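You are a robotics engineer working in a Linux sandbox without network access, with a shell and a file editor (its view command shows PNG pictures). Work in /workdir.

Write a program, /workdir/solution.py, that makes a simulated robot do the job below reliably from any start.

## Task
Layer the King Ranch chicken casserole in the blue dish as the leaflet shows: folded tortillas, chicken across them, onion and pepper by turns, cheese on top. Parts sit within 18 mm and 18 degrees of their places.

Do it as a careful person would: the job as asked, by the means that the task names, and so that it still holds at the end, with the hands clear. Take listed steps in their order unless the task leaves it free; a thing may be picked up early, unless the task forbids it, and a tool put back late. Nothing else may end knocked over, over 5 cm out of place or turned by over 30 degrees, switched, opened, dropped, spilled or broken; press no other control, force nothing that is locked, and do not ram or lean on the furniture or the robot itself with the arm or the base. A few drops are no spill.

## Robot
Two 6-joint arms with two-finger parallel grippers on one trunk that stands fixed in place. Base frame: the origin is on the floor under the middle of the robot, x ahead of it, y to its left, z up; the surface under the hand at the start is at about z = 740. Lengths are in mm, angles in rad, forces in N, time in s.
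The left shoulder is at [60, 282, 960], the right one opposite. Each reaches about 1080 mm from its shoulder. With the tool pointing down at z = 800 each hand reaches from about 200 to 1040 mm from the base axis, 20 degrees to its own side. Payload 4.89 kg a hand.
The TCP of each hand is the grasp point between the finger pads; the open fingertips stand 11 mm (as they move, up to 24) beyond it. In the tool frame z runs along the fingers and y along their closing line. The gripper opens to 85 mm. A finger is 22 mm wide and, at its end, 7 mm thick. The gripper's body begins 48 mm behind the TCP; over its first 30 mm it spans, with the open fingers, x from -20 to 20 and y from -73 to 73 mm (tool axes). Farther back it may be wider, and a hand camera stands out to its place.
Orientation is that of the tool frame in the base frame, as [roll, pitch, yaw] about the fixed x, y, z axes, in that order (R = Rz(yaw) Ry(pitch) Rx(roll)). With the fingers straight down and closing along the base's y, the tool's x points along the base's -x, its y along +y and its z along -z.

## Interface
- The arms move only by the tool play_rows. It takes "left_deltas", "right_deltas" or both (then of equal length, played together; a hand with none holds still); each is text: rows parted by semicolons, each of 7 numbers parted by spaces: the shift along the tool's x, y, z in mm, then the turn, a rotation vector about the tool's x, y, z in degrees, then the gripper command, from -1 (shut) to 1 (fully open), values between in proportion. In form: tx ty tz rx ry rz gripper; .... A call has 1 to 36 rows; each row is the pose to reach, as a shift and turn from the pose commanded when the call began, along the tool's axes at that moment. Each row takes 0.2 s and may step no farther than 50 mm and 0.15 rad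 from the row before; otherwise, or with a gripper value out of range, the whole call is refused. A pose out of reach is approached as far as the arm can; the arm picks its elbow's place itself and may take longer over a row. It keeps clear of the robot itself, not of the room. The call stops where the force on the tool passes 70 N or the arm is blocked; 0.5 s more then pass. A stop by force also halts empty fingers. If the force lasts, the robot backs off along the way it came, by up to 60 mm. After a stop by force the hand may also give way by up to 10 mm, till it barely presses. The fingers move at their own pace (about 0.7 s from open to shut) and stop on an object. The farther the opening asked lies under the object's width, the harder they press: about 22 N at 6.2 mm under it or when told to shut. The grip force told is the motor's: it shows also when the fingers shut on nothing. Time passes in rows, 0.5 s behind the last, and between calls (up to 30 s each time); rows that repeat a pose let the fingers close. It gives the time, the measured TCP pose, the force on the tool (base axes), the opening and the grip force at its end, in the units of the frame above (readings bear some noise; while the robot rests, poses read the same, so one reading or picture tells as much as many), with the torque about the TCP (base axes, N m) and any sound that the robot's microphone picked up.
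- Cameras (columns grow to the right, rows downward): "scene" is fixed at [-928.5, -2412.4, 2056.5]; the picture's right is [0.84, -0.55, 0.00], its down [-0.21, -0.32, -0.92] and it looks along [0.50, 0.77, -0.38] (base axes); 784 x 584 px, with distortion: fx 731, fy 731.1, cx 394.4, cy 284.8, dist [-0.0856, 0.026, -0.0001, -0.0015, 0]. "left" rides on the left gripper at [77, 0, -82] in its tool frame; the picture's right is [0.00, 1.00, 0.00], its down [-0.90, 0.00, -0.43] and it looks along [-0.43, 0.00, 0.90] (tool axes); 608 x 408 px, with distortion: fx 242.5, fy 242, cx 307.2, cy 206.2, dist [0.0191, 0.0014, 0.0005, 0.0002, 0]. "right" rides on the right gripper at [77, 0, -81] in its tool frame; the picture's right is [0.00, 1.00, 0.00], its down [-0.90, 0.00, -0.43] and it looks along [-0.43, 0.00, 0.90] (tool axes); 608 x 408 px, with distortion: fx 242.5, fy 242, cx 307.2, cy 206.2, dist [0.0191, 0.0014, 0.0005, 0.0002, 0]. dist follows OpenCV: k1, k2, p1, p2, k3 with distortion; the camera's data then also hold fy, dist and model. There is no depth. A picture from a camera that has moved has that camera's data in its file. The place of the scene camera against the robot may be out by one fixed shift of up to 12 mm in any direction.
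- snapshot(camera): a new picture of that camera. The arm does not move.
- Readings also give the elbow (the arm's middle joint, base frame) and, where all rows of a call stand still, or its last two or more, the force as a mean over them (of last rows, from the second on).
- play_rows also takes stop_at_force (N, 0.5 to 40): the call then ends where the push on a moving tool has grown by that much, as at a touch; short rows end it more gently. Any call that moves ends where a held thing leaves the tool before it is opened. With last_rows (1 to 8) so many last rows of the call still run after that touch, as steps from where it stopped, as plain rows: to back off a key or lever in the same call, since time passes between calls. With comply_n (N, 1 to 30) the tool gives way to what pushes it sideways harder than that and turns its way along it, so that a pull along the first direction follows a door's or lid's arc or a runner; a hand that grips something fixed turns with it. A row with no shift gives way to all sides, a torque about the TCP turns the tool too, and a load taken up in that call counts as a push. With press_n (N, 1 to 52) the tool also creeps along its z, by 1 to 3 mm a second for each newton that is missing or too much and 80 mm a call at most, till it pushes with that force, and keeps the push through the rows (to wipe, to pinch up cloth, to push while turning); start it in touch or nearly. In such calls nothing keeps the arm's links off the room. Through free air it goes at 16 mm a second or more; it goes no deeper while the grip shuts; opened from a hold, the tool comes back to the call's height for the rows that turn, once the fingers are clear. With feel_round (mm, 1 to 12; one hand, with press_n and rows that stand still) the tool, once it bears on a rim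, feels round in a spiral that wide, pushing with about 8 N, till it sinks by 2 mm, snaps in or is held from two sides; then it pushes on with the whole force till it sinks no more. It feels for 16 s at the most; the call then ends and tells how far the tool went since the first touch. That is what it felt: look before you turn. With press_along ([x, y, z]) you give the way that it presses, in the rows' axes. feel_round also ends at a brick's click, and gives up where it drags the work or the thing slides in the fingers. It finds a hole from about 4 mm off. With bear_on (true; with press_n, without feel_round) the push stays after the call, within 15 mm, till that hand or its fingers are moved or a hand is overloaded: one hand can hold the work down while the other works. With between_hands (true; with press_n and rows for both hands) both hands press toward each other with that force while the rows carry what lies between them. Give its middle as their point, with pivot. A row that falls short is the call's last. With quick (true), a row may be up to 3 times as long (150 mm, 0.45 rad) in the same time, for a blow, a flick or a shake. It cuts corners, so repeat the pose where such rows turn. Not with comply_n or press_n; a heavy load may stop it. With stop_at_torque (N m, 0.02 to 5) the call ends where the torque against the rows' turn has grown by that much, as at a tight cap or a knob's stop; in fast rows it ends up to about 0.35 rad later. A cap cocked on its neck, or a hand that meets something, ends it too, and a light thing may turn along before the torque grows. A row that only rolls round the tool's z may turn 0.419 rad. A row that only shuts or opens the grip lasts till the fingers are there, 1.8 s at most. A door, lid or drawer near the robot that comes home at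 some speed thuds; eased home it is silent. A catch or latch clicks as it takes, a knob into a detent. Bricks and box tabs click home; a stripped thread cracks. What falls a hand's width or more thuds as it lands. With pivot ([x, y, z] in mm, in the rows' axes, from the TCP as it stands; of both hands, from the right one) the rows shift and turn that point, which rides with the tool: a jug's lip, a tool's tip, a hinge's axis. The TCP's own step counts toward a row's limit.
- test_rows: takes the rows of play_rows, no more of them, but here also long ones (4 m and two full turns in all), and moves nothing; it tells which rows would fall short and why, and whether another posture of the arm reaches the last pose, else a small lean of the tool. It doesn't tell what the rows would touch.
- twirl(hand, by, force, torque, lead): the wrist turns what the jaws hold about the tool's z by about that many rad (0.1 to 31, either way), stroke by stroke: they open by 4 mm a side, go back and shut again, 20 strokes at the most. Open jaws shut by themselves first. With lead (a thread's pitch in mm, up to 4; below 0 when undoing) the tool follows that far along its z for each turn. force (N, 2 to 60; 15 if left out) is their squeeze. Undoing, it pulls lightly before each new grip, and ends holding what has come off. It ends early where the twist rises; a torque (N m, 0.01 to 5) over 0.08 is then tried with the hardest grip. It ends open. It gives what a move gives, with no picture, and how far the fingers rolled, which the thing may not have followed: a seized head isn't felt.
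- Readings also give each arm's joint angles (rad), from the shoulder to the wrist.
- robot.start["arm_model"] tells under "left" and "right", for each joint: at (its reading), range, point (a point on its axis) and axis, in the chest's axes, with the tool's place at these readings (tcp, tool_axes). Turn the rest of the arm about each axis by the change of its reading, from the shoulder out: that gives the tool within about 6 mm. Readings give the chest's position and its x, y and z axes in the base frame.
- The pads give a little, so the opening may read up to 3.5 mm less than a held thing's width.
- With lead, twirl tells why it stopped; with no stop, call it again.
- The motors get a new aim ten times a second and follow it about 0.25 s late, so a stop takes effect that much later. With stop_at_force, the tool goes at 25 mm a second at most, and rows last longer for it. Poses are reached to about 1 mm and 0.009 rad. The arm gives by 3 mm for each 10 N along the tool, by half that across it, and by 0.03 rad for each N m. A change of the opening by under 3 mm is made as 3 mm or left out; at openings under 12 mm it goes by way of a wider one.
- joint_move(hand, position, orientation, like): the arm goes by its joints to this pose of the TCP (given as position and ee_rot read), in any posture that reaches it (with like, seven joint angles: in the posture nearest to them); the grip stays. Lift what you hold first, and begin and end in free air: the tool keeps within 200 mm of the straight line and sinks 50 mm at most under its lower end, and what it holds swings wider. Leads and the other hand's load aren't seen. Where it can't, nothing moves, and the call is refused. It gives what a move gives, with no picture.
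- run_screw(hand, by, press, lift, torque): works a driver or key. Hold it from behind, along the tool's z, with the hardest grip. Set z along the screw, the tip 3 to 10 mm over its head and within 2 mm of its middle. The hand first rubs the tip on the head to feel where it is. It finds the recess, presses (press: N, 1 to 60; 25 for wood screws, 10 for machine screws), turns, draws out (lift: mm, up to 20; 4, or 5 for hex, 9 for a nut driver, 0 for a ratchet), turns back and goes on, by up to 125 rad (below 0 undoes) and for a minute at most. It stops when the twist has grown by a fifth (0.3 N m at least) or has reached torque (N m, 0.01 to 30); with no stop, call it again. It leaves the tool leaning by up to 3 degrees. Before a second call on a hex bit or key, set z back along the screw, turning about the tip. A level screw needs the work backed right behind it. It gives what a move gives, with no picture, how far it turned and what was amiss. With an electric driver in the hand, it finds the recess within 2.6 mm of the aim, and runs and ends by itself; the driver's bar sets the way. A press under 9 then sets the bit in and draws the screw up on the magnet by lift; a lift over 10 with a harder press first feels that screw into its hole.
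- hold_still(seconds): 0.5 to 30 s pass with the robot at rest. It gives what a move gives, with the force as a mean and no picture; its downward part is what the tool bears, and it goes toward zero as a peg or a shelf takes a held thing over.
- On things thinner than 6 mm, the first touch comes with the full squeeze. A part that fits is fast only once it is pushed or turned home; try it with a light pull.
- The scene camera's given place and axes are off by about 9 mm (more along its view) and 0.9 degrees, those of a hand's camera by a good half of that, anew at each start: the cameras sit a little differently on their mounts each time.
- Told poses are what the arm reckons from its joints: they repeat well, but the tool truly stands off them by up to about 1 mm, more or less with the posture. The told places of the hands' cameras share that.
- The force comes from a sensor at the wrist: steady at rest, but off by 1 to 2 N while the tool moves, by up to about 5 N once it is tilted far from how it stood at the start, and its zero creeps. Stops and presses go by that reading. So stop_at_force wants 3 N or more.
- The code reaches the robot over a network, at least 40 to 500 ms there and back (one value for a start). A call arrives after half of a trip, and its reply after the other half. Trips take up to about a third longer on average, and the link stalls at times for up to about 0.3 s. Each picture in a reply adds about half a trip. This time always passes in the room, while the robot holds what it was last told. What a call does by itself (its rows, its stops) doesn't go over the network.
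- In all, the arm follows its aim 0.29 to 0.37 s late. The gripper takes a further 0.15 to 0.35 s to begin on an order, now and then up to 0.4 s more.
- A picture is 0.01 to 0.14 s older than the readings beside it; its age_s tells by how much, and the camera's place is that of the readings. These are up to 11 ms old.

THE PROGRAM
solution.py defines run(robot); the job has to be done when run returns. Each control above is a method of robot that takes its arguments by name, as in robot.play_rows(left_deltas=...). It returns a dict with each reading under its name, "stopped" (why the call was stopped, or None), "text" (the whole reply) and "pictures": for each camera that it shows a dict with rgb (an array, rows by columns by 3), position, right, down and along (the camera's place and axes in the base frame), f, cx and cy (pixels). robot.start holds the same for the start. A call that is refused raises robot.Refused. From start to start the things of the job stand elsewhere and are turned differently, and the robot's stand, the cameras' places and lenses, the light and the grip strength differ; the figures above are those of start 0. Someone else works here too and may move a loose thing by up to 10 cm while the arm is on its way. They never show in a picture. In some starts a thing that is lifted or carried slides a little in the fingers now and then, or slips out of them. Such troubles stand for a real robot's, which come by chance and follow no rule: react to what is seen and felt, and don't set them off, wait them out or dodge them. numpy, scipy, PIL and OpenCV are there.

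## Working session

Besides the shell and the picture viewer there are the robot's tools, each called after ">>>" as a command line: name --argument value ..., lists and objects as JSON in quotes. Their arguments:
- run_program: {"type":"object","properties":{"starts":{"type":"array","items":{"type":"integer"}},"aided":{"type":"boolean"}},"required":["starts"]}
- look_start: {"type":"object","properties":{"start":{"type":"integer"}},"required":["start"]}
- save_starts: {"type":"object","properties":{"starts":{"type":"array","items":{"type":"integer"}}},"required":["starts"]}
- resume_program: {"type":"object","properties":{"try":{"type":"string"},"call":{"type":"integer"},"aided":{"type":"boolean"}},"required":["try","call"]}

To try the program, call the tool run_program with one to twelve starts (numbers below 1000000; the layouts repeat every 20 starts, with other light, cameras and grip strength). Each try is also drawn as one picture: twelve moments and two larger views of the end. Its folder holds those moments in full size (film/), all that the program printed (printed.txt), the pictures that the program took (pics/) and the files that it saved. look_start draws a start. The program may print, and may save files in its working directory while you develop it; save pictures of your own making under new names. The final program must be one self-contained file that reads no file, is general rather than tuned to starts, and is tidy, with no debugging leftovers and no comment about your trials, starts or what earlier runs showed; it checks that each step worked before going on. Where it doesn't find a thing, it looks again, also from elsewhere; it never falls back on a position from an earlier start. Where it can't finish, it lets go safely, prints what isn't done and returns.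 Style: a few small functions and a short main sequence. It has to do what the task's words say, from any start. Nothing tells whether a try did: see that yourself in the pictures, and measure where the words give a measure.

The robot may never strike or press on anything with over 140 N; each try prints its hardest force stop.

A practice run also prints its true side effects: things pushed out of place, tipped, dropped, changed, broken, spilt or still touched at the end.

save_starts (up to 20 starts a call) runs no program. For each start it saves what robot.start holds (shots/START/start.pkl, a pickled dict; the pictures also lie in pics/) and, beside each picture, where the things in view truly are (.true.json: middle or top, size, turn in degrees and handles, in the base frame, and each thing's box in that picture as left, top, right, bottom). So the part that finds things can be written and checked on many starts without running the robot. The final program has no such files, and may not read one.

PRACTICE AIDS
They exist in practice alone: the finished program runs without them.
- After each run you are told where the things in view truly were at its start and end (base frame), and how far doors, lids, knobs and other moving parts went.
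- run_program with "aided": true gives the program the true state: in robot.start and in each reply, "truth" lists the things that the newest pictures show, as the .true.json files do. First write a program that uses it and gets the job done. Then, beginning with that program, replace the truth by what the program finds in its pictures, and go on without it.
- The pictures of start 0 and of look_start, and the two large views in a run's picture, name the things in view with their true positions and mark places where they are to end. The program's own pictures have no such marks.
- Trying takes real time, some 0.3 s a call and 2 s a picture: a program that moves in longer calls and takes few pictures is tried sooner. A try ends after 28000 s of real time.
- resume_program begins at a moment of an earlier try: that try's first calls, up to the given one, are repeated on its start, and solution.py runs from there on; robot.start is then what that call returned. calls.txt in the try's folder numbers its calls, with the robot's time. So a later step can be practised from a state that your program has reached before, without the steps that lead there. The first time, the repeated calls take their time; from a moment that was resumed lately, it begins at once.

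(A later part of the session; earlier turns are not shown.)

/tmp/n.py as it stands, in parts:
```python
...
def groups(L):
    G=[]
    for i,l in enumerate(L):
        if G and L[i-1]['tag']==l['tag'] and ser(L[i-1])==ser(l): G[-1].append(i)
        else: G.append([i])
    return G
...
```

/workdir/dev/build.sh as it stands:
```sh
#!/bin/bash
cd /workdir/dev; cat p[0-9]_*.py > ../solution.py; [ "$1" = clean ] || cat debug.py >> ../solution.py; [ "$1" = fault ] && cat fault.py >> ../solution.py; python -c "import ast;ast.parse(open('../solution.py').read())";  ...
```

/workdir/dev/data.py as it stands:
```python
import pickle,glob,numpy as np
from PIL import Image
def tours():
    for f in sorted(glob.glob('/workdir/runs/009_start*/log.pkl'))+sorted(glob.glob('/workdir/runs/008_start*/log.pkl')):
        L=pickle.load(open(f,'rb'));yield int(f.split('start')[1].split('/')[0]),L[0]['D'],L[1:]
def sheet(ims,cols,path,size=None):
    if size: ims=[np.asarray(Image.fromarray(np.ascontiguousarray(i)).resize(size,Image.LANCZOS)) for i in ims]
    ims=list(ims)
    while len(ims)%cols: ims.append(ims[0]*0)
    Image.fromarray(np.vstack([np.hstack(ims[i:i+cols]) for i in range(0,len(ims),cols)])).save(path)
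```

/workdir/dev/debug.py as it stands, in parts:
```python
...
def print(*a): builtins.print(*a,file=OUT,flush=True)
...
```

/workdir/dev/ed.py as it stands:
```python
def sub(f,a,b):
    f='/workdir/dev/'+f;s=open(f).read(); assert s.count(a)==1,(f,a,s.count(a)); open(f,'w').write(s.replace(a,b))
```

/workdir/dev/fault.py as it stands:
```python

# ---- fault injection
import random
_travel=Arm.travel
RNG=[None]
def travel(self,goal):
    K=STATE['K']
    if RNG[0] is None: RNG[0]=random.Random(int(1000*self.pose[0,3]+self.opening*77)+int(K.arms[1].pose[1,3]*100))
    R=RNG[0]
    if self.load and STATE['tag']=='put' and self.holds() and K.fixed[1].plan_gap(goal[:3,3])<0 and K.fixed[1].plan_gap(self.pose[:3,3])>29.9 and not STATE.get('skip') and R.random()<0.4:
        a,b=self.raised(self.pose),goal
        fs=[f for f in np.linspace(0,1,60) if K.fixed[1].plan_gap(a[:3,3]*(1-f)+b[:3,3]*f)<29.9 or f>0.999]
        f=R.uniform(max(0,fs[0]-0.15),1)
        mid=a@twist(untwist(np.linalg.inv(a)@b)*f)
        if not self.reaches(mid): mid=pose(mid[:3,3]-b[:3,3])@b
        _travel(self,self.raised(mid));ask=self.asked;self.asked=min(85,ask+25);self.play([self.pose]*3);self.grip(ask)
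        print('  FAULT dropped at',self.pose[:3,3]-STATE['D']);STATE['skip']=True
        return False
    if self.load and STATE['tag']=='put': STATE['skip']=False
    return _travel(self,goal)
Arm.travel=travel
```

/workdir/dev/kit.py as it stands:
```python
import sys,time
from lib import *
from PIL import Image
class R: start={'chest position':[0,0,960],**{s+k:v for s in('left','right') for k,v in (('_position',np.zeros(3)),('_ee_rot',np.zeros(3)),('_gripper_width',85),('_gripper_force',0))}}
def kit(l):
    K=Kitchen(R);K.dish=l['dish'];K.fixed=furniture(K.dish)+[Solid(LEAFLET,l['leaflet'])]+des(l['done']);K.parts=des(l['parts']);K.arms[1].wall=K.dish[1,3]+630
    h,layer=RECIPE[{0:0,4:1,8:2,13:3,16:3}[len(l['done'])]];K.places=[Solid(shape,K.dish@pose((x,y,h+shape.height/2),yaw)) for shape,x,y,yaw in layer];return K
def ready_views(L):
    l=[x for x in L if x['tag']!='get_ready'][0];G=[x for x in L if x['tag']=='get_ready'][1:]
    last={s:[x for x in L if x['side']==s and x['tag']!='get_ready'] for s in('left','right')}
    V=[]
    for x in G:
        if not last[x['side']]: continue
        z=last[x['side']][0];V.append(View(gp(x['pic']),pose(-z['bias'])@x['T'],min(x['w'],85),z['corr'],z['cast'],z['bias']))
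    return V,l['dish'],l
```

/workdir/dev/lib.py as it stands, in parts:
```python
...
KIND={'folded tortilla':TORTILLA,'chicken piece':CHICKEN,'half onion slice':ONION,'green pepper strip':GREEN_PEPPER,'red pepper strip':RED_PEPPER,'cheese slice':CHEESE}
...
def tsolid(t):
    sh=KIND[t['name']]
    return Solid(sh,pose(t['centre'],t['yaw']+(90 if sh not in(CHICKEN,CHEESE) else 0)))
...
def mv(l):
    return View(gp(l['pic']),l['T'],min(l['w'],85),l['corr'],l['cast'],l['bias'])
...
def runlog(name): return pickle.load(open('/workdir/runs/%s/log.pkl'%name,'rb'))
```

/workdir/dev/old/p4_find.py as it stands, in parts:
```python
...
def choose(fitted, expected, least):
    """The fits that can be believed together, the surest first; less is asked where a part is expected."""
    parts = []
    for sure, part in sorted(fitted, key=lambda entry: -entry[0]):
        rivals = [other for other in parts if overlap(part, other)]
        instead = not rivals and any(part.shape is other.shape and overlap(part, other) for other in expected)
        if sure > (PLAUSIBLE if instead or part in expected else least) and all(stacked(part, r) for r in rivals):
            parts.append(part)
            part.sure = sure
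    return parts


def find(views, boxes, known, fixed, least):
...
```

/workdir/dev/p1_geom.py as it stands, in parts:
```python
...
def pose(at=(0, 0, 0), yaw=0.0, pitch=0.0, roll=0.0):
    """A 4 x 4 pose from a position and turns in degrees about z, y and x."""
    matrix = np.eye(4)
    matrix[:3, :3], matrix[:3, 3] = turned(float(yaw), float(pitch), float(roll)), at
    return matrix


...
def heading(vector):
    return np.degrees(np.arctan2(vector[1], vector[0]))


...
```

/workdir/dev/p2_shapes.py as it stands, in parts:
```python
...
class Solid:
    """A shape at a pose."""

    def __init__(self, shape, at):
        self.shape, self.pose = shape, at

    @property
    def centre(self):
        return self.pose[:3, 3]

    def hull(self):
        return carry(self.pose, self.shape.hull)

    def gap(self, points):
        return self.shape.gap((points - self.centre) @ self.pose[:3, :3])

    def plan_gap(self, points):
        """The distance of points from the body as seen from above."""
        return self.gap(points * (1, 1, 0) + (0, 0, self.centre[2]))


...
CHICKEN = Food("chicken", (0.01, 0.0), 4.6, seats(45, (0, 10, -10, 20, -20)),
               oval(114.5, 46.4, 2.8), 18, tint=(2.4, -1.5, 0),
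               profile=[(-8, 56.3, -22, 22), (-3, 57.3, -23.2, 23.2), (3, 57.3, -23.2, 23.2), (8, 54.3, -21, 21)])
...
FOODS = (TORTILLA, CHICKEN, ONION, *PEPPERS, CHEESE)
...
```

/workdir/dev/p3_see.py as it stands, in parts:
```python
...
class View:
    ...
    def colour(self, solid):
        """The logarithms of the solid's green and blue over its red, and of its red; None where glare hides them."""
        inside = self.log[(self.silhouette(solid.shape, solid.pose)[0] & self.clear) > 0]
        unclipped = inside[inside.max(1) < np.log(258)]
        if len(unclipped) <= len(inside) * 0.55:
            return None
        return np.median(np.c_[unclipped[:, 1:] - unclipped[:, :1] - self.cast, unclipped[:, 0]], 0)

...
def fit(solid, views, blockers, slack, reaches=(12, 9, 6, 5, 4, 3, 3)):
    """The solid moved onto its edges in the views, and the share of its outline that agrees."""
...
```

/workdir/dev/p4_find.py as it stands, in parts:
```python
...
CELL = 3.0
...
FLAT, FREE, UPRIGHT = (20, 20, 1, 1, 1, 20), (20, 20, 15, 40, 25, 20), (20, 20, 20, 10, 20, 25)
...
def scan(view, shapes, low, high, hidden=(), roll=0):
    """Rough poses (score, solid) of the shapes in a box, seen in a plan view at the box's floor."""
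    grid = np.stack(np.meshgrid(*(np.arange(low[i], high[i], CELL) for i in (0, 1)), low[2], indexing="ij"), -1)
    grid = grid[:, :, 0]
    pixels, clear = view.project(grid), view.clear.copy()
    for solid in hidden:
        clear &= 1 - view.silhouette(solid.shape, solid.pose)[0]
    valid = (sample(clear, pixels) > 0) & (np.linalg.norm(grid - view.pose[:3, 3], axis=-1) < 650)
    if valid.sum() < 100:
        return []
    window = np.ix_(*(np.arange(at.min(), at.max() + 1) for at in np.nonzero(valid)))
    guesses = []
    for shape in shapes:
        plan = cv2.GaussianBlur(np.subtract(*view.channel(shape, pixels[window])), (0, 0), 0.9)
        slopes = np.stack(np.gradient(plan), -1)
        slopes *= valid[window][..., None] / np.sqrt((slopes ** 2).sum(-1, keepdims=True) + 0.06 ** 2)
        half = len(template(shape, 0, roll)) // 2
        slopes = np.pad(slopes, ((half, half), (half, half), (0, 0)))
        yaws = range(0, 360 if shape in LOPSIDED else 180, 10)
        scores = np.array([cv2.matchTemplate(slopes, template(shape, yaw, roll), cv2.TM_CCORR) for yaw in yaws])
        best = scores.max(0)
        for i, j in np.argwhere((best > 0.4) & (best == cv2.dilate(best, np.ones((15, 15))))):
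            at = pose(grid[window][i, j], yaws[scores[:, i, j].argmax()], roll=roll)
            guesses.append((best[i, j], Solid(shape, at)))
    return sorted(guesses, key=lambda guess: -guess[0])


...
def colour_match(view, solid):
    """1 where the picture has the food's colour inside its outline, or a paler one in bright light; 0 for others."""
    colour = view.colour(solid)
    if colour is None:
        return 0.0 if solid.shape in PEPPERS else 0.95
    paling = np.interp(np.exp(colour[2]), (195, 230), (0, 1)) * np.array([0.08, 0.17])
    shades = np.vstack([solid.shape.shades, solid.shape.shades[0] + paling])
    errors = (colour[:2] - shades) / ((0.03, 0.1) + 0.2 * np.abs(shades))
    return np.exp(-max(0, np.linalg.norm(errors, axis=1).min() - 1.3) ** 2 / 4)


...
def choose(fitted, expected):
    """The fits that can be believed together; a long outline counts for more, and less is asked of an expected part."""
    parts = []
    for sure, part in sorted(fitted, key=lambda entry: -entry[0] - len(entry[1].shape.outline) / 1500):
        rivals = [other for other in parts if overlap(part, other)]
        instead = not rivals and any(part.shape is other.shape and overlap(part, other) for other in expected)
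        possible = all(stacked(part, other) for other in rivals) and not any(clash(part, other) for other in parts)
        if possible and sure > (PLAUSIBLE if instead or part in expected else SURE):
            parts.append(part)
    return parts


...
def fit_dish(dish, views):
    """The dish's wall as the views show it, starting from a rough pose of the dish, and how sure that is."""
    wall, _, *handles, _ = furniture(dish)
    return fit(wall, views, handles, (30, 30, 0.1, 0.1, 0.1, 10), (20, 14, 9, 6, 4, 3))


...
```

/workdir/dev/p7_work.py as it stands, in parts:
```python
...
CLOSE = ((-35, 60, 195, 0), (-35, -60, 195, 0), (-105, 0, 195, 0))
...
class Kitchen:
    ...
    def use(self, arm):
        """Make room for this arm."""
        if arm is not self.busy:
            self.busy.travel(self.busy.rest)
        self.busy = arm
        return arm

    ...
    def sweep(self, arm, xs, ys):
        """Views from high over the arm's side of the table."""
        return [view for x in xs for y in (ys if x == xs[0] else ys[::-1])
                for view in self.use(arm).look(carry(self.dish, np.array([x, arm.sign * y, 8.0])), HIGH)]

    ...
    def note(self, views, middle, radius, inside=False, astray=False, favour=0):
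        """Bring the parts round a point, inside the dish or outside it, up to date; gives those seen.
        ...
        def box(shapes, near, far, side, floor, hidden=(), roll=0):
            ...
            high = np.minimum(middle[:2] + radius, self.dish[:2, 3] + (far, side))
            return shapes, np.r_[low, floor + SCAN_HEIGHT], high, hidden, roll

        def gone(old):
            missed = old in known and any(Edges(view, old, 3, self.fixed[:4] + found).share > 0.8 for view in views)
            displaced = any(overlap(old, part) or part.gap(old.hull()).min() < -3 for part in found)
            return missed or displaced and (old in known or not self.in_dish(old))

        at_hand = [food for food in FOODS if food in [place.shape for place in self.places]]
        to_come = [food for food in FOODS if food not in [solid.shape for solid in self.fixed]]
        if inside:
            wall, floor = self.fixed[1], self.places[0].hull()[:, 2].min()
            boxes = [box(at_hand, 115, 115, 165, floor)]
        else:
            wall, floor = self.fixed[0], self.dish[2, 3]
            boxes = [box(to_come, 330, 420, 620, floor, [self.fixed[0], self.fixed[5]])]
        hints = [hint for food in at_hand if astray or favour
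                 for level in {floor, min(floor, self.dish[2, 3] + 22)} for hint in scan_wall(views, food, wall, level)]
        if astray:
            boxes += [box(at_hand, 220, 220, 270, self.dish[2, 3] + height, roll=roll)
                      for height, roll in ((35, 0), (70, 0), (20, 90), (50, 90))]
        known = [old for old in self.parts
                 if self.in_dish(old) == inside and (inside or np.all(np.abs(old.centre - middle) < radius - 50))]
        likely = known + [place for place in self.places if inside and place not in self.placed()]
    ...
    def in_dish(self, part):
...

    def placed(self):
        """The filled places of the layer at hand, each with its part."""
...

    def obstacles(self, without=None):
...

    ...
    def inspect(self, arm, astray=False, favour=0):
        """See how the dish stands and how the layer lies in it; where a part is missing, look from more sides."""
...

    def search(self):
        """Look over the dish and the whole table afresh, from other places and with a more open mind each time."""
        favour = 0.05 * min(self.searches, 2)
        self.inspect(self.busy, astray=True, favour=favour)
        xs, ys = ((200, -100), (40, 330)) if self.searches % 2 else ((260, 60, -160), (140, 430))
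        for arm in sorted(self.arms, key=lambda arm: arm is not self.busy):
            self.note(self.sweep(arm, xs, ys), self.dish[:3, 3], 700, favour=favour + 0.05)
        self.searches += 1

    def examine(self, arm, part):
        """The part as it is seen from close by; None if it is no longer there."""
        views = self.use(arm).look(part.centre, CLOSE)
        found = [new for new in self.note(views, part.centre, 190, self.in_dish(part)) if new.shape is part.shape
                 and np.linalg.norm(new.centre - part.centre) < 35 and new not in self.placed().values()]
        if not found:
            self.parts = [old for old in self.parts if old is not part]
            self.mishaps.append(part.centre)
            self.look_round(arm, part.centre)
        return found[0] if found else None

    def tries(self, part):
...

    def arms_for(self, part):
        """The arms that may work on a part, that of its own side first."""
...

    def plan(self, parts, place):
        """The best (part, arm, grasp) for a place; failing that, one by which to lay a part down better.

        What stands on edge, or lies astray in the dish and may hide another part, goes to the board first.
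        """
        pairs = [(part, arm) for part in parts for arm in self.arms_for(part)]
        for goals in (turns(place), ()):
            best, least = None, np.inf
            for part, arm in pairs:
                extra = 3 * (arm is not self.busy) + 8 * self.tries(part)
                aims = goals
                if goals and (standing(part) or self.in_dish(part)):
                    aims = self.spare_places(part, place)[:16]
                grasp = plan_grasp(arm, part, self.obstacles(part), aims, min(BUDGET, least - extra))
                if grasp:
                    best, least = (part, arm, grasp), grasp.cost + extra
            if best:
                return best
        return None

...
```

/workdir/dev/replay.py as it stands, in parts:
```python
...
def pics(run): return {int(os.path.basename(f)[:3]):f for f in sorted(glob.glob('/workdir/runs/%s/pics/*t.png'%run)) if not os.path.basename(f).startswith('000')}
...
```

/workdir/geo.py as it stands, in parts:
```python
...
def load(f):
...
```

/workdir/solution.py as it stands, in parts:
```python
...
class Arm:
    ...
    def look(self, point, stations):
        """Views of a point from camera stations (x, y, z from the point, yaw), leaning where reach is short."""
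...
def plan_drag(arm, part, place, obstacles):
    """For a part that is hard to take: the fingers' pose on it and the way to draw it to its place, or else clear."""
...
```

```bash
cd /workdir/dev; cat /tmp/a4.py; cat /tmp/n.py | head -30; cat > /tmp/col4.py <<'E'
import sys,os;os.environ['OMP_NUM_THREADS']=os.environ['OPENBLAS_NUM_THREADS']='1';sys.path.insert(0,'/workdir/dev');sys.path.insert(0,'/tmp')
# chicken hypotheses on tortillas in the dish: how well does the outline alone do?
import lib
from kit import *
from n import groups
from multiprocessing import Pool
cv2.setNumThreads(1)
_c=lib.choose;keep={}
def ch(f,e): keep['f']=f;return _c(f,e)
lib.choose=ch
CHICKEN.shades=np.array([(0.01,0),(0.09,0.17)])
def one(name):
    out=[];L=runlog(name)
    for g in groups(L):
        l=L[g[0]]
        if l['tag']!='inspect' or len(l['done'])!=4 or not l['truth']: continue
        K=kit(l);V=[mv(L[i]) for i in g]
        found=K.note(V,K.dish[:3,3],280,inside=True)
        T=[t for t in L[g[-1]]['truth'] if t['name']=='chicken piece']
        bad=[(round(s,2),p in found,(p.centre-K.dish[:3,3]).round(),round(heading(p.pose[:3,0]))) for s,p in keep['f'] if K.in_dish(p) and not any(np.linalg.norm(p.centre-t['centre'])<20 for t in T)]
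        br=[np.exp(c[2]) for so in K.fixed[6:] for v in V for c in [v.colour(so)] if c is not None]
        out.append((name,l['n'],max(bad,key=lambda b:b[0],default=None),round(min(br)),round(max(br))))
    return out
names=sorted(os.path.basename(p) for pat in sys.argv[1:] for p in glob.glob('/workdir/runs/'+pat))
with Pool(2) as P_: R=sum(P_.map(one,names,1),[])
for r in sorted(R,key=lambda r:-(r[2] or (0,))[0])[:15]: print(r)
print(len(R),sorted(r[3] for r in R)[-10:])
E
time python /tmp/col4.py '045_*' '044_*' '035_*'
```

```text
# replay all inspections: compare with the truth
import sys;sys.path.insert(0,'/workdir/dev');sys.path.insert(0,'/tmp')
from kit import *
from n import groups
import glob,os
from multiprocessing import Pool
def one(name):
    out=[]
    try: L=runlog(name)
    except Exception: return out
    for g in groups(L):
        l=L[g[0]]
        if l['tag']!='inspect' or l.get('leaflet') is None or not l['truth']: continue
        K=kit(l);V=[mv(L[i]) for i in g];ast=len(g)>2
        T=[t for t in L[g[-1]]['truth'] if t['name'] in KIND and KIND[t['name']] in [p.shape for p in K.places] and K.fixed[1].plan_gap(np.array(t['centre']))<15]
        F=K.note(V,K.dish[:3,3],280,inside=True,astray=ast)
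        F=[p for p in K.parts if K.in_dish(p)];msg=[]
        for t in T:
            c=[p for p in F if p.shape is KIND[t['name']] and np.linalg.norm(p.centre-t['centre'])<7 and abs(tilt(p.pose)-min(t['tilt'],180-t['tilt']))<10]
            if c: F.remove(c[0])
            else: msg.append('MISS %s %s t%d'%(t['name'][:7],np.array(t['centre'])-K.dish[:3,3],t['tilt']))
        for p in F: msg.append('EXTRA %s %s t%.0f %.2f'%(p.shape.name[:7],p.centre-K.dish[:3,3],tilt(p.pose),getattr(p,'sure',-1)))
        out.append((name,l['n'],len(g),msg))
    return out
names=sorted(os.path.basename(p) for pat in sys.argv[1:] for p in glob.glob('/workdir/runs/'+pat))
with Pool(2) as P_: R=sum(P_.map(one,names,1),[])
print(len(R),'inspections',sum(bool(r[3]) for r in R),'bad')
for r in R:
    if r[3]: print(*r[:3],' | '.join(r[3])[:210])
import sys;sys.path.insert(0,'/workdir/dev')
from kit import *
def groups(L):
    G=[]
    for i,l in enumerate(L):
        if G and L[i-1]['tag']==l['tag'] and ser(L[i-1])==ser(l): G[-1].append(i)
        else: G.append([i])
    return G
def ser(l): return [p.tobytes() for n,p in l['parts']]
if __name__=='__main__':
    L=runlog('015_start17');G=[g for g in groups(L) if L[g[0]]['tag']=='inspect' and len(g)==3];g=G[0]
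    K=kit(L[g[0]]);a=[crop(mv(L[i]),[],K.dish[:3,3]+(0,50,50),125,2) for i in g]
    L=runlog('015_start2');G=groups(L)
    g=[g for g in G if L[g[0]]['tag']=='deliver' and any(t['name'].startswith('chick') and 60<t['tilt']<120 for t in L[g[0]]['truth'])][0]
    t=[t for t in L[g[0]]['truth'] if t['name'].startswith('chick') and 60<t['tilt']<120][0];print(t,g)
    b=[crop(mv(L[i]),[],t['centre'],125,2) for i in g]
    Image.fromarray(np.vstack([np.hstack(a),np.hstack(b)])).save('/tmp/o.png')
('045_start181', 207, (np.float64(0.61), False, array([ 33., -23.,  54.]), 84), 156, 229)
('045_start181', 133, (np.float64(0.6), False, array([ 45., -61.,  31.]), 91), 179, 214)
('045_start196', 163, (np.float64(0.6), False, array([-34., -58.,  31.]), 94), 127, 210)
('035_start121', 170, (np.float64(0.59), False, array([25., 25., 70.]), 97), 126, 223)
('044_start179', 170, (np.float64(0.59), False, array([ 34., -14.,  58.]), 79), 175, 211)
('044_start169', 229, (np.float64(0.58), False, array([22., 22., 72.]), 95), 111, 163)
('044_start175', 176, (np.float64(0.58), False, array([11., 86., 31.]), 1), 130, 168)
('044_start175', 296, (np.float64(0.58), False, array([-28., -59.,  31.]), 80), 149, 207)
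('045_start176', 152, (np.float64(0.58), False, array([ 45., -61.,  31.]), 90), 153, 220)
('035_start111', 131, (np.float64(0.57), False, array([-25.,  61.,  31.]), 82), 141, 175)
('035_start121', 130, (np.float64(0.57), False, array([-24., -90.,  31.]), 0), 121, 222)
('035_start121', 241, (np.float64(0.57), False, array([24., 22., 73.]), 98), 173, 237)
('035_start123', 170, (np.float64(0.57), False, array([27., 28., 65.]), 98), 136, 163)
('035_start125', 221, (np.float64(0.57), False, array([25., 23., 71.]), 99), 173, 211)
('035_start136', 170, (np.float64(0.57), False, array([-30., -68.,  31.]), 91), 153, 196)
115 [172, 173, 173, 173, 174, 175, 177, 179, 182, 188]
real	4m16.042s
user	8m8.944s
sys	0m2.200s
```

```bash
cd /workdir/dev; cat > /tmp/col5.py <<'E'
import sys,os;os.environ['OMP_NUM_THREADS']=os.environ['OPENBLAS_NUM_THREADS']='1';sys.path.insert(0,'/workdir/dev');sys.path.insert(0,'/tmp')
from kit import *
from n import groups
from multiprocessing import Pool
cv2.setNumThreads(1)
def one(f):
    out=[]
    try:
      L=pickle.load(open(f,'rb'))
      for g in groups(L):
        l=L[g[0]]
        if l['tag']!='inspect' or len(l['done'])!=4 or not l['truth']: continue
        K=kit(l);V=[mv(L[i]) for i in g[:2]]
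        T=[t for t in L[g[-1]]['truth'] if t['name']=='chicken piece']
        for pl in K.places:
            t=[t for t in T if np.linalg.norm(pl.centre-t['centre'])<14 and t['tilt']<8]
            if t: so=tsolid(t[0])
            elif any(np.linalg.norm(pl.centre-t['centre'])<55 for t in T): continue
            else: so=pl
            s=0 if t else fit(so,V,K.fixed[:1],FLAT)[1]
            out.append((f.split('/')[-2],bool(t),[v.colour(so) for v in V],s))
    except Exception as e: pass
    return out
fs=sorted(glob.glob('/workdir/runs/0[2-4]*/log.pkl'))
seen={}
for f in fs: seen[f.split('start')[1]]=f
with Pool(2) as P: R=sum(P.map(one,list(seen.values()),1),[])
pickle.dump(R,open('/tmp/col5.pkl','wb'))
def m(c,lo,hi):
    if c is None: return .95
    sh=np.array([(0.01,0),(0.01,0)])+np.interp(np.exp(c[2]),(lo,hi),(0,1))*np.array([(0,0),(.08,.17)])
    return np.exp(-max(0,np.linalg.norm((c[:2]-sh)/((.03,.1)+.2*abs(sh)),axis=1).min()-1.3)**2/4)
for gate in((300,301),(195,230),(180,215),(0,1)):
    a=np.array([max(m(c,*gate) for c in r[2]) for r in R if r[1]]);b=np.array([max(m(c,*gate) for c in r[2])*r[3] for r in R if not r[1]])
    print(gate,len(a),'real',np.sort(a)[:6],len(b),'phantom',np.sort(b)[-8:],np.median(b).round(2))
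E
time python /tmp/col5.py
```

```text
(300, 301) 450 real [0.95 0.95 0.95 0.98 1.   1.  ] 300 phantom [0.23 0.27 0.27 0.27 0.28 0.34 0.37 0.41] 0.12
(195, 230) 450 real [0.95 0.95 0.95 0.98 1.   1.  ] 300 phantom [0.28 0.29 0.3  0.32 0.33 0.34 0.41 0.45] 0.12
(180, 215) 450 real [0.95 0.95 0.95 0.98 1.   1.  ] 300 phantom [0.4  0.41 0.41 0.42 0.43 0.43 0.45 0.47] 0.12
(0, 1) 450 real [0.95 0.95 0.95 0.98 1.   1.  ] 300 phantom [0.44 0.44 0.44 0.45 0.45 0.47 0.47 0.47] 0.35
real	0m13.314s
user	0m19.728s
sys	0m2.812s
```

```bash
cd /workdir/dev; sed -i 's/(195, 230), (0, 1)/(180, 215), (0, 1)/' p4_find.py; cat > /tmp/r3.py <<'E'
import sys;sys.path.insert(0,'/workdir/dev')
from replay import *
P=pics('046_start203');ks=sorted(P)
for n in ks[:4]+ks[-8:]:
    j=json.load(open(P[n][:-4]+'.json'));print(n,P[n][-9:-4],np.round(j['position']))
ims=[np.array(Image.open(P[n]).convert('RGB'))[::-1,::-1] for n in (ks[-6],ks[-4],ks[-1],ks[5])]
Image.fromarray(np.vstack([np.hstack(ims[:2]),np.hstack(ims[2:])])).save('/tmp/m.png')
E
python /tmp/r3.py
```

```text
4 right [ 546.   39. 1160.]
6 right [ 575.  -26. 1064.]
9 right [ 549.  -62. 1103.]
12 right [ 550.   10. 1104.]
124 right [ 709. -595.  999.]
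126 right [ 675. -534. 1134.]
129 right [ 732. -508.  945.]
131 right [ 731. -630.  944.]
133 right [ 662. -568.  944.]
135 right [ 731. -508.  999.]
137 right [ 732. -630.  999.]
140 right [ 697. -568. 1134.]
```

View /tmp/m.png

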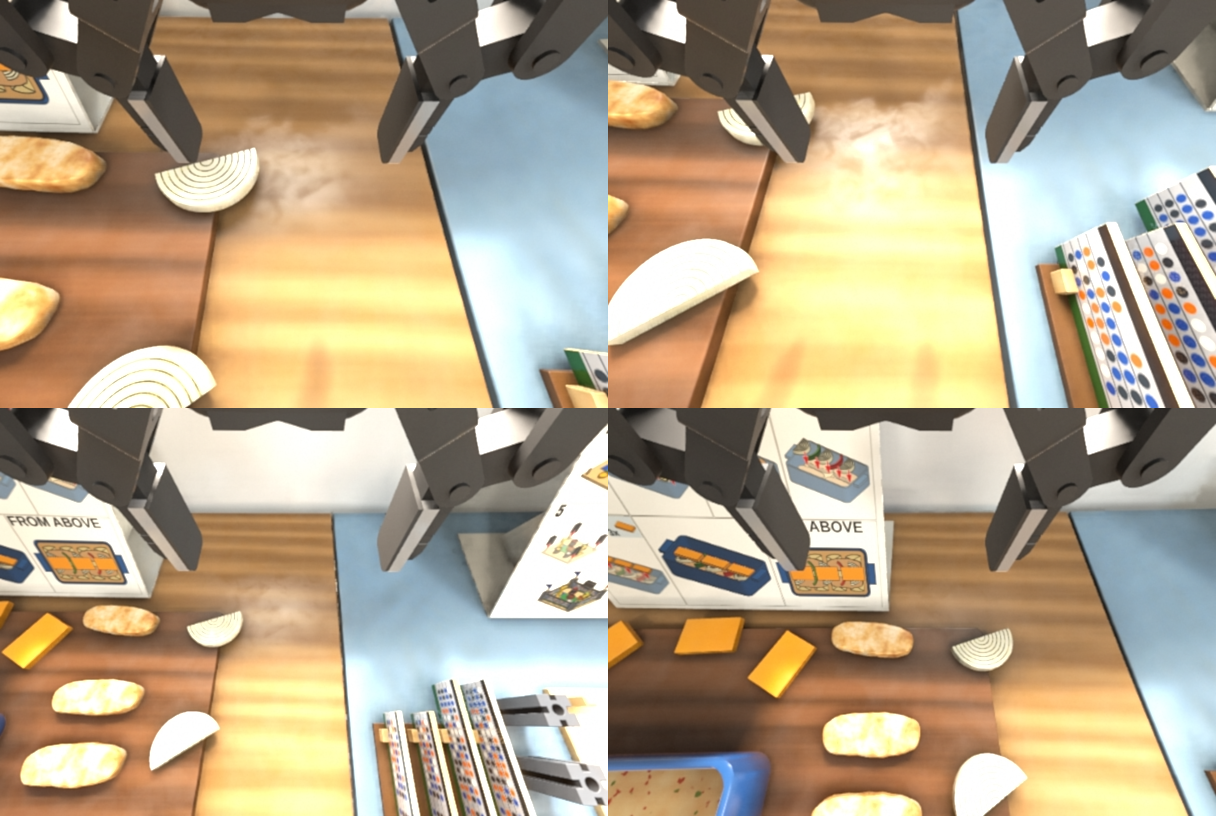

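```bash
cd /workdir/dev; cat > /tmp/ext.py <<'E'
import sys,glob,json,numpy as np
sys.path.insert(0,'/workdir/dev')
lo=np.array([1e9,1e9]);hi=-lo
for f in sorted(glob.glob('/workdir/shots/*/pics/*scene.true.json')+glob.glob('/workdir/shots/*/*scene.true.json')):
    T=json.load(open(f));T=T if isinstance(T,list) else list(T.values())[0]
    d=[t for t in T if 'dish' in t['name']]
    if not d: print(f,[t['name'] for t in T][:5]);continue
    c=np.array([t['centre'][:2] for t in T if any(k in t['name'] for k in('tortilla','chicken','onion','pepper','cheese'))])-d[0]['centre'][:2]
    print(f.split('/')[3],d[0]['centre'],c.min(0),c.max(0),len(c))
E
python /tmp/ext.py | head -24; ls /workdir/shots | head -3; ls /workdir/shots/0 /workdir/shots/0/*
```

```text
0
1
10
/workdir/shots/0/start.pkl

/workdir/shots/0:
pics
start.pkl

/workdir/shots/0/pics:
000_left.json
000_left.png
000_left.true.json
000_right.json
000_right.png
000_right.true.json
000_scene.json
000_scene.png
000_scene.true.jsonTraceback (most recent call last):
  File "/tmp/ext.py", line 6, in <module>
    d=[t for t in T if 'dish' in t['name']]
                  ^
TypeError: 'float' object is not iterable
```

```bash
cd /workdir/dev; head -c 400 /workdir/shots/0/pics/000_scene.true.json; sed -i 's/T=T if isinstance(T,list) else list(T.values())\[0\]/T=[v for v in T.values() if isinstance(v,list)][0]/' /tmp/ext.py; python /tmp/ext.py | head -24
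```

```text
{"time_s": 0.0, "things": [{"name": "folded tortilla", "centre": [565.0, 295.0, 761.0], "size": [50.0, 141.0, 14.0], "yaw": -90.0, "tilt": 0, "foot_top_z": [754.0, 768.0], "box": [331, 289, 342, 297]}, {"name": "folded tortilla", "centre": [565.0, 375.0, 761.0], "size": [50.0, 141.0, 14.0], "yaw": -90.0, "tilt": 0, "foot_top_z": [754.0, 768.0], "box": [323, 281, 351, 292]}, {"name": "folded tortil/workdir/shots/0/pics/000_scene.true.json ['folded tortilla', 'folded tortilla', 'folded tortilla', 'folded tortilla', 'chicken piece']
/workdir/shots/1/pics/000_scene.true.json ['folded tortilla', 'folded tortilla', 'folded tortilla', 'folded tortilla', 'chicken piece']
/workdir/shots/10/pics/000_scene.true.json ['folded tortilla', 'folded tortilla', 'folded tortilla', 'folded tortilla', 'chicken piece']
/workdir/shots/11/pics/000_scene.true.json ['folded tortilla', 'folded tortilla', 'folded tortilla', 'folded tortilla', 'chicken piece']
/workdir/shots/12/pics/000_scene.true.json ['folded tortilla', 'folded tortilla', 'folded tortilla', 'folded tortilla', 'chicken piece']
/workdir/shots/13/pics/000_scene.true.json ['folded tortilla', 'folded tortilla', 'folded tortilla', 'folded tortilla', 'chicken piece']
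/workdir/shots/14/pics/000_scene.true.json ['folded tortilla', 'folded tortilla', 'folded tortilla', 'folded tortilla', 'chicken piece']
/workdir/shots/15/pics/000_scene.true.json ['folded tortilla', 'folded tortilla', 'folded tortilla', 'folded tortilla', 'chicken piece']
/workdir/shots/16/pics/000_scene.true.json ['folded tortilla', 'folded tortilla', 'folded tortilla', 'folded tortilla', 'chicken piece']
/workdir/shots/17/pics/000_scene.true.json ['folded tortilla', 'folded tortilla', 'folded tortilla', 'folded tortilla', 'chicken piece']
/workdir/shots/18/pics/000_scene.true.json ['folded tortilla', 'folded tortilla', 'folded tortilla', 'folded tortilla', 'chicken piece']
/workdir/shots/19/pics/000_scene.true.json ['folded tortilla', 'folded tortilla', 'folded tortilla', 'folded tortilla', 'chicken piece']
/workdir/shots/2/pics/000_scene.true.json ['folded tortilla', 'folded tortilla', 'folded tortilla', 'folded tortilla', 'chicken piece']
/workdir/shots/3/pics/000_scene.true.json ['folded tortilla', 'folded tortilla', 'folded tortilla', 'folded tortilla', 'chicken piece']
/workdir/shots/4/pics/000_scene.true.json ['folded tortilla', 'folded tortilla', 'folded tortilla', 'folded tortilla', 'chicken piece']
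/workdir/shots/5/pics/000_scene.true.json ['folded tortilla', 'folded tortilla', 'folded tortilla', 'folded tortilla', 'chicken piece']
/workdir/shots/6/pics/000_scene.true.json ['folded tortilla', 'folded tortilla', 'folded tortilla', 'folded tortilla', 'chicken piece']
/workdir/shots/7/pics/000_scene.true.json ['folded tortilla', 'folded tortilla', 'folded tortilla', 'folded tortilla', 'chicken piece']
/workdir/shots/8/pics/000_scene.true.json ['folded tortilla', 'folded tortilla', 'folded tortilla', 'folded tortilla', 'chicken piece']
/workdir/shots/9/pics/000_scene.true.json ['folded tortilla', 'folded tortilla', 'folded tortilla', 'folded tortilla', 'chicken piece']
```

```bash
cd /workdir/dev; cat > /tmp/ext.py <<'E'
import sys,os;sys.path.insert(0,'/workdir/dev')
from kit import *
seen={}
for f in sorted(glob.glob('/workdir/runs/0[2-4]*/log.pkl')): seen[f.split('start')[1]]=f
for f in seen.values():
    try: L=pickle.load(open(f,'rb'))
    except Exception: continue
    if not L or L[-1].get('dish') is None: continue
    d=L[-1]['dish'][:2,3]
    def ext(ls):
        c=np.array([t['centre'][:2] for l in ls for t in l['truth'] or [] if t['name'] in KIND and t['centre'][2]<800])-d
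        return c.min(0).round(),c.max(0).round()
    try: print(f.split('/')[-2],d.round(),*ext(L[:15]),'|',*ext(L))
    except Exception: pass
E
python /tmp/ext.py
```

```text
020_start27 [631. -30.] [-137. -426.] [223. 386.] | [-137. -426.] [223. 386.]
020_start32 [629. -30.] [ -88. -423.] [236. 422.] | [ -88. -423.] [236. 422.]
020_start35 [581.  21.] [ -89. -400.] [204. 414.] | [ -89. -400.] [204. 414.]
020_start37 [581. 121.] [-133. -389.] [243. 406.] | [-133. -389.] [243. 406.]
021_start53 [630.  19.] [ -97. -418.] [266. 433.] | [ -97. -418.] [266. 433.]
022_start41 [581. 120.] [-143. -423.] [212. 427.] | [-164. -423.] [212. 427.]
022_start43 [629. -30.] [ -96. -408.] [238. 426.] | [ -96. -408.] [238. 426.]
023_start45 [578.  20.] [-128. -428.] [262. 394.] | [-128. -428.] [308. 394.]
022_start49 [629. -30.] [ -78. -417.] [268. 434.] | [ -78. -417.] [333. 434.]
022_start54 [581.  70.] [-149. -401.] [222. 419.] | [-164. -401.] [222. 419.]
032_start56 [580.  20.] [-132. -407.] [205. 392.] | [-132. -407.] [206. 392.]
023_start65 [580.  19.] [-130. -427.] [260. 395.] | [-130. -427.] [293. 395.]
032_start104 [679.  70.] [-119. -412.] [247. 426.] | [-119. -412.] [247. 426.]
033_start106 [581. -30.] [-35. -94.] [113.  92.] | [-35. -94.] [113.  92.]
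034_start12 [631. -30.] [ -90. -424.] [234. 422.] | [ -90. -424.] [234. 422.]
034_start7 [631. -30.] [-137. -426.] [223. 386.] | [-137. -426.] [223. 386.]
035_start111 [579.  20.] [-144. -402.] [196. 420.] | [-165. -402.] [196. 420.]
035_start113 [630.  19.] [ -97. -418.] [266. 433.] | [ -97. -418.] [330. 433.]
035_start121 [580. 119.] [-142. -422.] [213. 429.] | [-171. -422.] [213. 429.]
035_start123 [630. -30.] [ -97. -408.] [237. 426.] | [ -97. -408.] [237. 426.]
035_start125 [580.  21.] [-130. -429.] [260. 393.] | [-132. -429.] [299. 393.]
035_start128 [579.  69.] [ -83. -409.] [261. 420.] | [ -83. -409.] [261. 420.]
035_start129 [631. -31.] [ -80. -416.] [266. 435.] | [ -80. -424.] [288. 435.]
035_start130 [580.  19.] [ -50. -424.] [247. 390.] | [ -50. -424.] [247. 390.]
035_start134 [578.  71.] [-146. -402.] [225. 418.] | [-161. -402.] [225. 418.]
035_start136 [580.  19.] [-132. -406.] [205. 393.] | [-132. -406.] [205. 393.]
041_start159 [628. -31.] [ -91. -410.] [245. 408.] | [ -91. -410.] [245. 408.]
041_start140 [579.  69.] [-142. -367.] [261. 424.] | [-142. -367.] [261. 424.]
044_start169 [630. -31.] [ -79. -416.] [267. 435.] | [ -79. -424.] [326. 435.]
044_start173 [630.  21.] [ -97. -420.] [266. 431.] | [ -97. -420.] [328. 431.]
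045_start175 [579.  20.] [ -87. -399.] [206. 415.] | [ -87. -399.] [206. 415.]
044_start179 [630. -30.] [ -93. -411.] [243. 407.] | [ -93. -411.] [243. 407.]
045_start176 [579.  20.] [-131. -407.] [206. 392.] | [-157. -407.] [206. 392.]
045_start180 [580.  72.] [-143. -370.] [260. 421.] | [-143. -370.] [260. 421.]
045_start181 [579. 120.] [-141. -423.] [214. 427.] | [-162. -423.] [214. 427.]
045_start183 [629. -30.] [ -96. -408.] [238. 426.] | [ -96. -408.] [238. 426.]
045_start184 [681.  70.] [-121. -412.] [245. 426.] | [-121. -412.] [245. 426.]
045_start185 [578.  20.] [-128. -428.] [262. 394.] | [-128. -428.] [262. 394.]
045_start189 [629. -29.] [ -78. -418.] [268. 433.] | [ -78. -425.] [289. 433.]
045_start191 [580.  20.] [-145. -402.] [195. 420.] | [-145. -402.] [195. 420.]
045_start193 [630.  19.] [ -97. -418.] [266. 433.] | [ -97. -418.] [266. 433.]
045_start194 [581.  68.] [-149. -399.] [222. 421.] | [-149. -399.] [222. 421.]
045_start196 [579.  20.] [-131. -407.] [206. 392.] | [-158. -407.] [206. 392.]
```

```bash
cd /workdir/dev; cat > /tmp/p.py <<'E'
import sys;sys.path.insert(0,'/workdir/dev')
from ed import sub
sub('p7_work.py','boxes = [box(to_come, 330, 420, 620, floor,','boxes = [box(to_come, 330, 420, 560, floor,')
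sub('p4_find.py','''    grid = np.stack(np.meshgrid(*(np.arange(low[i], high[i], CELL) for i in (0, 1)), low[2], indexing="ij"), -1)
    grid = grid[:, :, 0]
''','''    axes = [np.arange(low[i], max(high[i], low[i] + CELL), CELL) for i in (0, 1)]
    grid = np.stack(np.meshgrid(*axes, low[2], indexing="ij"), -1)[:, :, 0]
''')
sub('p7_work.py','''        at_hand = [food for food in FOODS if food in''','''        if not views:
            return []
        at_hand = [food for food in FOODS if food in''')
sub('p2_shapes.py','''    """A shape at a pose."""

    def __init__(self, shape, at):
        self.shape, self.pose = shape, at
''','''    """A shape at a pose, and how sure its finding was."""

    def __init__(self, shape, at):
        self.shape, self.pose, self.sure = shape, at, 1.0
''')
sub('p4_find.py','''            parts.append(part)
    return parts
''','''            part.sure = sure
            parts.append(part)
    return parts
''')
sub('p7_work.py','''extra = 3 * (arm is not self.busy) + 8 * self.tries(part)
''','''extra = 3 * (arm is not self.busy) + 8 * self.tries(part) + 150 * max(0, 0.85 - part.sure)
''')
sub('p7_work.py','''        favour = 0.05 * min(self.searches, 2)
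        self.inspect(self.busy, astray=True, favour=favour)
        xs, ys = ((200, -100), (40, 330)) if self.searches % 2 else ((260, 60, -160), (140, 430))
        for arm in sorted(self.arms, key=lambda arm: arm is not self.busy):
            self.note(self.sweep(arm, xs, ys), self.dish[:3, 3], 700, favour=favour + 0.05)
        self.searches += 1
''','''        self.inspect(self.busy, astray=True, favour=min(self.favour(), 0.1))
        self.searches += 1
        xs, ys = ((260, 60, -160), (140, 430)) if self.searches % 2 else ((200, -100), (40, 330))
        for arm in sorted(self.arms, key=lambda arm: arm is not self.busy):
            self.note(self.sweep(arm, xs, ys), self.dish[:3, 3], 700, favour=self.favour())
''')
sub('p7_work.py','''    def search(self):
''','''    def favour(self):
        return 0.05 * min(self.searches, 3)

    def search(self):
''')
sub('p7_work.py','''        views = self.use(arm).look(part.centre, CLOSE)
        found = [new for new in self.note(views, part.centre, 190, self.in_dish(part)) if new.shape is part.shape
                 and np.linalg.norm(new.centre - part.centre) < 35 and new not in self.placed().values()]
''','''        views, inside = self.use(arm).look(part.centre, CLOSE), self.in_dish(part)
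        seen = self.note(views, part.centre, 190, inside, favour=0 if inside else self.favour())
        found = [new for new in seen if new.shape is part.shape and np.linalg.norm(new.centre - part.centre) < 35
                 and new not in self.placed().values()]
''')
E
python /tmp/p.py; ./build.sh clean; awk 'length>120' ../solution.py
cat > /tmp/fuzz.py <<'E'
import sys,os;os.environ['OMP_NUM_THREADS']=os.environ['OPENBLAS_NUM_THREADS']='1';sys.path.insert(0,'/workdir/dev');sys.path.insert(0,'/tmp')
from kit import *
import traceback,warnings
from multiprocessing import Pool
cv2.setNumThreads(1)
def one(seed):
    rng=np.random.default_rng(seed);L=runlog(['045_start183','045_start193','045_start176','045_start184'][seed%4]);L=[l for l in L if l.get('leaflet') is not None and len(l['done'])<16];out=[]
    for _ in range(7):
        i=rng.integers(len(L));K=kit(L[i]);V=[mv(L[j]) for j in rng.integers(len(L),size=rng.integers(0,3))]
        mid=K.dish[:3,3]+(rng.uniform(-600,700),rng.uniform(-900,900),0)
        try:
            K.note(V,mid,rng.choice([190,260]),inside=bool(rng.integers(2)),astray=bool(rng.integers(2)),favour=rng.choice([0,.15]))
            f=FOODS[rng.integers(6)];p=Solid(f,pose(mid*(1,1,0)+(0,0,rng.uniform(745,830)),rng.uniform(0,360),rng.choice([0,30,80]),rng.choice([0,30,90,180])));K.parts.append(p)
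            pl=Solid(f,K.places[0].pose);K.plan([p],pl);plan_drag(K.arms_for(p)[0],p,pl,K.obstacles(p))
            if V: fit(p,V[:1],K.fixed[:1],(10,10,1,1,1,10));fit_dish(pose(mid),V)
        except Exception: out.append(traceback.format_exc()[-600:])
    return out
with Pool(2) as P: R=sum(P.map(one,range(12),1),[])
print(len(R));print(*set(R),sep='\n')
E
time python /tmp/fuzz.py
```

```text
1272 ../solution.py
Still running in the background as job /tmp/bash_jobs.1000/3482a98cdb7d (pid 15867).
```

```bash
ps aux | grep fuzz | head; free -m; which py-spy
```

```text
agent    16036  0.0  0.0   4320  2656 ?        S    07:14   0:00 grep fuzz
               total        used        free      shared  buff/cache   available
Mem:            3984         802        3020          13         423        3182
Swap:              0           0           0
which: no py-spy in (/usr/local/sbin:/usr/local/bin:/usr/sbin:/usr/bin:/sbin:/bin)
```

```bash
kill -- -$(cat /tmp/bash_jobs.1000/3482a98cdb7d/pid); cd /workdir/dev; cat > /tmp/fuzz.py <<'E'
import sys,os;os.environ['OMP_NUM_THREADS']=os.environ['OPENBLAS_NUM_THREADS']='1';sys.path.insert(0,'/workdir/dev');sys.path.insert(0,'/tmp')
from kit import *
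import traceback,warnings
from multiprocessing import Pool
cv2.setNumThreads(1)
def one(seed):
    rng=np.random.default_rng(seed);L=runlog(['045_start183','045_start193','045_start176','045_start184'][seed%4]);L=[l for l in L if l.get('leaflet') is not None and len(l['done'])<16]
    for _ in range(7):
        i=rng.integers(len(L));K=kit(L[i]);V=[mv(L[j]) for j in rng.integers(len(L),size=rng.integers(0,3))]
        mid=K.dish[:3,3]+(rng.uniform(-600,700),rng.uniform(-900,900),0);T=[time.time()]
        try:
            K.note(V,mid,rng.choice([190,260]),inside=bool(rng.integers(2)),astray=bool(rng.integers(2)),favour=rng.choice([0,.15]));T+=[time.time()]
            f=FOODS[rng.integers(6)];p=Solid(f,pose(mid*(1,1,0)+(0,0,rng.uniform(745,830)),rng.uniform(0,360),rng.choice([0,30,80]),rng.choice([0,30,90,180])));K.parts.append(p)
            if V: fit(p,V[:1],K.fixed[:1],(10,10,1,1,1,10));fit_dish(pose(mid),V)
            print(seed,np.diff(T).round(),end=' ',flush=True)
        except Exception: print(traceback.format_exc()[-600:],flush=True)
with Pool(2) as P: P.map(one,range(12),1)
E
time timeout 500 python /tmp/fuzz.py
```

```text
0 [0.] 0 [0.] 1 [0.] 1 [0.] 1 [0.] 1 [0.] 0 [0.] 1 [0.] 0 [0.] 1 [0.] 1 [1.] 2 [0.] 2 [0.] 0 [1.] 0 [0.] 2 [1.] 0 [0.] 2 [0.] 3 [0.] 3 [0.] 3 [0.] 3 [0.] 2 [0.] 3 [0.] 3 [0.] 3 [0.] 4 [0.] 2 [1.] 2 [0.] 4 [1.] 5 [0.] 5 [0.] 5 [0.] 4 [0.] 5 [0.] 5 [0.] 5 [0.] 5 [0.] 4 [0.] 4 [0.] 6 [0.] 6 [0.] 6 [0.] 4 [0.] 6 [0.] 4 [0.] 6 [0.] 7 [0.] 7 [0.] 6 [0.] 6 [0.] 8 [0.] 8 [0.] 7 [0.] 8 [0.] 8 [0.] 8 [0.] 8 [0.] 8 [0.] 9 [0.] 9 [0.] 7 [1.] 7 [0.] 9 [0.] 9 [1.] 9 [0.] 7 [1.] 7 [0.] 10 [0.] 10 [0.] 10 [0.] 10 [0.] 10 [0.] 10 [0.] 9 [1.] 9 [0.] 11 [0.] 11 [0.] 11 [0.] 10 [1.] 11 [0.] 11 [0.] 11 [0.] 11 [0.] 
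real	0m9.585s
user	0m17.060s
sys	0m0.761s
```

```bash
cd /workdir/dev; time python /tmp/c7.py '045_*' '044_*' | cut -c1-260; GAIN=1.25 python /tmp/c7.py '045_*' | cut -c1-260; ./build.sh
```

```text
044_start169 16/16 cpu 28 free 0.00  | 
044_start173 16/16 cpu 24 free 0.65 tortilla | 
044_start179 16/16 cpu 30 free 0.67 tortilla | 
045_start175 16/16 cpu 38 free 0.67 tortilla | chicken t0 0.75 (onion 0.76)
045_start176 16/16 cpu 26 free 0.71 tortilla | chicken t12 0.83 (onion 0.80)
045_start180 16/16 cpu 31 free 0.65 tortilla | 
045_start181 16/16 cpu 33 free 0.66 tortilla | 
045_start183 16/16 cpu 25 free 0.65 tortilla | 
045_start184 16/16 cpu 23 free 0.71 tortilla | 
045_start185 16/16 cpu 29 free 0.65 tortilla | tortilla t27 0.84 (onion 0.85)
045_start189 16/16 cpu 19 free 0.00  | 
045_start191 16/16 cpu 25 free 0.66 tortilla | 
045_start193 16/16 cpu 22 free 0.66 tortilla | 
045_start194 16/16 cpu 28 free 0.64 tortilla | 
045_start196 16/16 cpu 22 free 0.70 tortilla | 
045_start175 16/16 cpu 39 free 0.68 tortilla | chicken t0 0.80 (onion 0.72)
045_start176 17/16 cpu 29 free 0.74 tortilla | chicken t12 0.81 (onion 0.73); PHANTOM tortilla [-164. -484.   -7.] t0 0.74
045_start180 16/16 cpu 28 free 0.65 tortilla | 
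045_start181 17/16 cpu 35 free 0.73 tortilla | PHANTOM tortilla [ 110. -502.   -7.] t0 0.73
045_start183 16/16 cpu 25 free 0.65 tortilla | 
045_start184 16/16 cpu 23 free 0.71 tortilla | 
045_start185 16/16 cpu 35 free 0.70 tortilla | tortilla t27 0.84 (onion 0.84)
045_start189 16/16 cpu 23 free 0.00  | 
045_start191 16/16 cpu 24 free 0.67 tortilla | 
045_start193 16/16 cpu 24 free 0.66 tortilla | 
045_start194 16/16 cpu 38 free 0.63 tortilla | 
045_start196 16/16 cpu 25 free 0.70 tortilla | 
1371 ../solution.py
real	3m26.734s
user	6m43.972s
sys	0m1.224s
```

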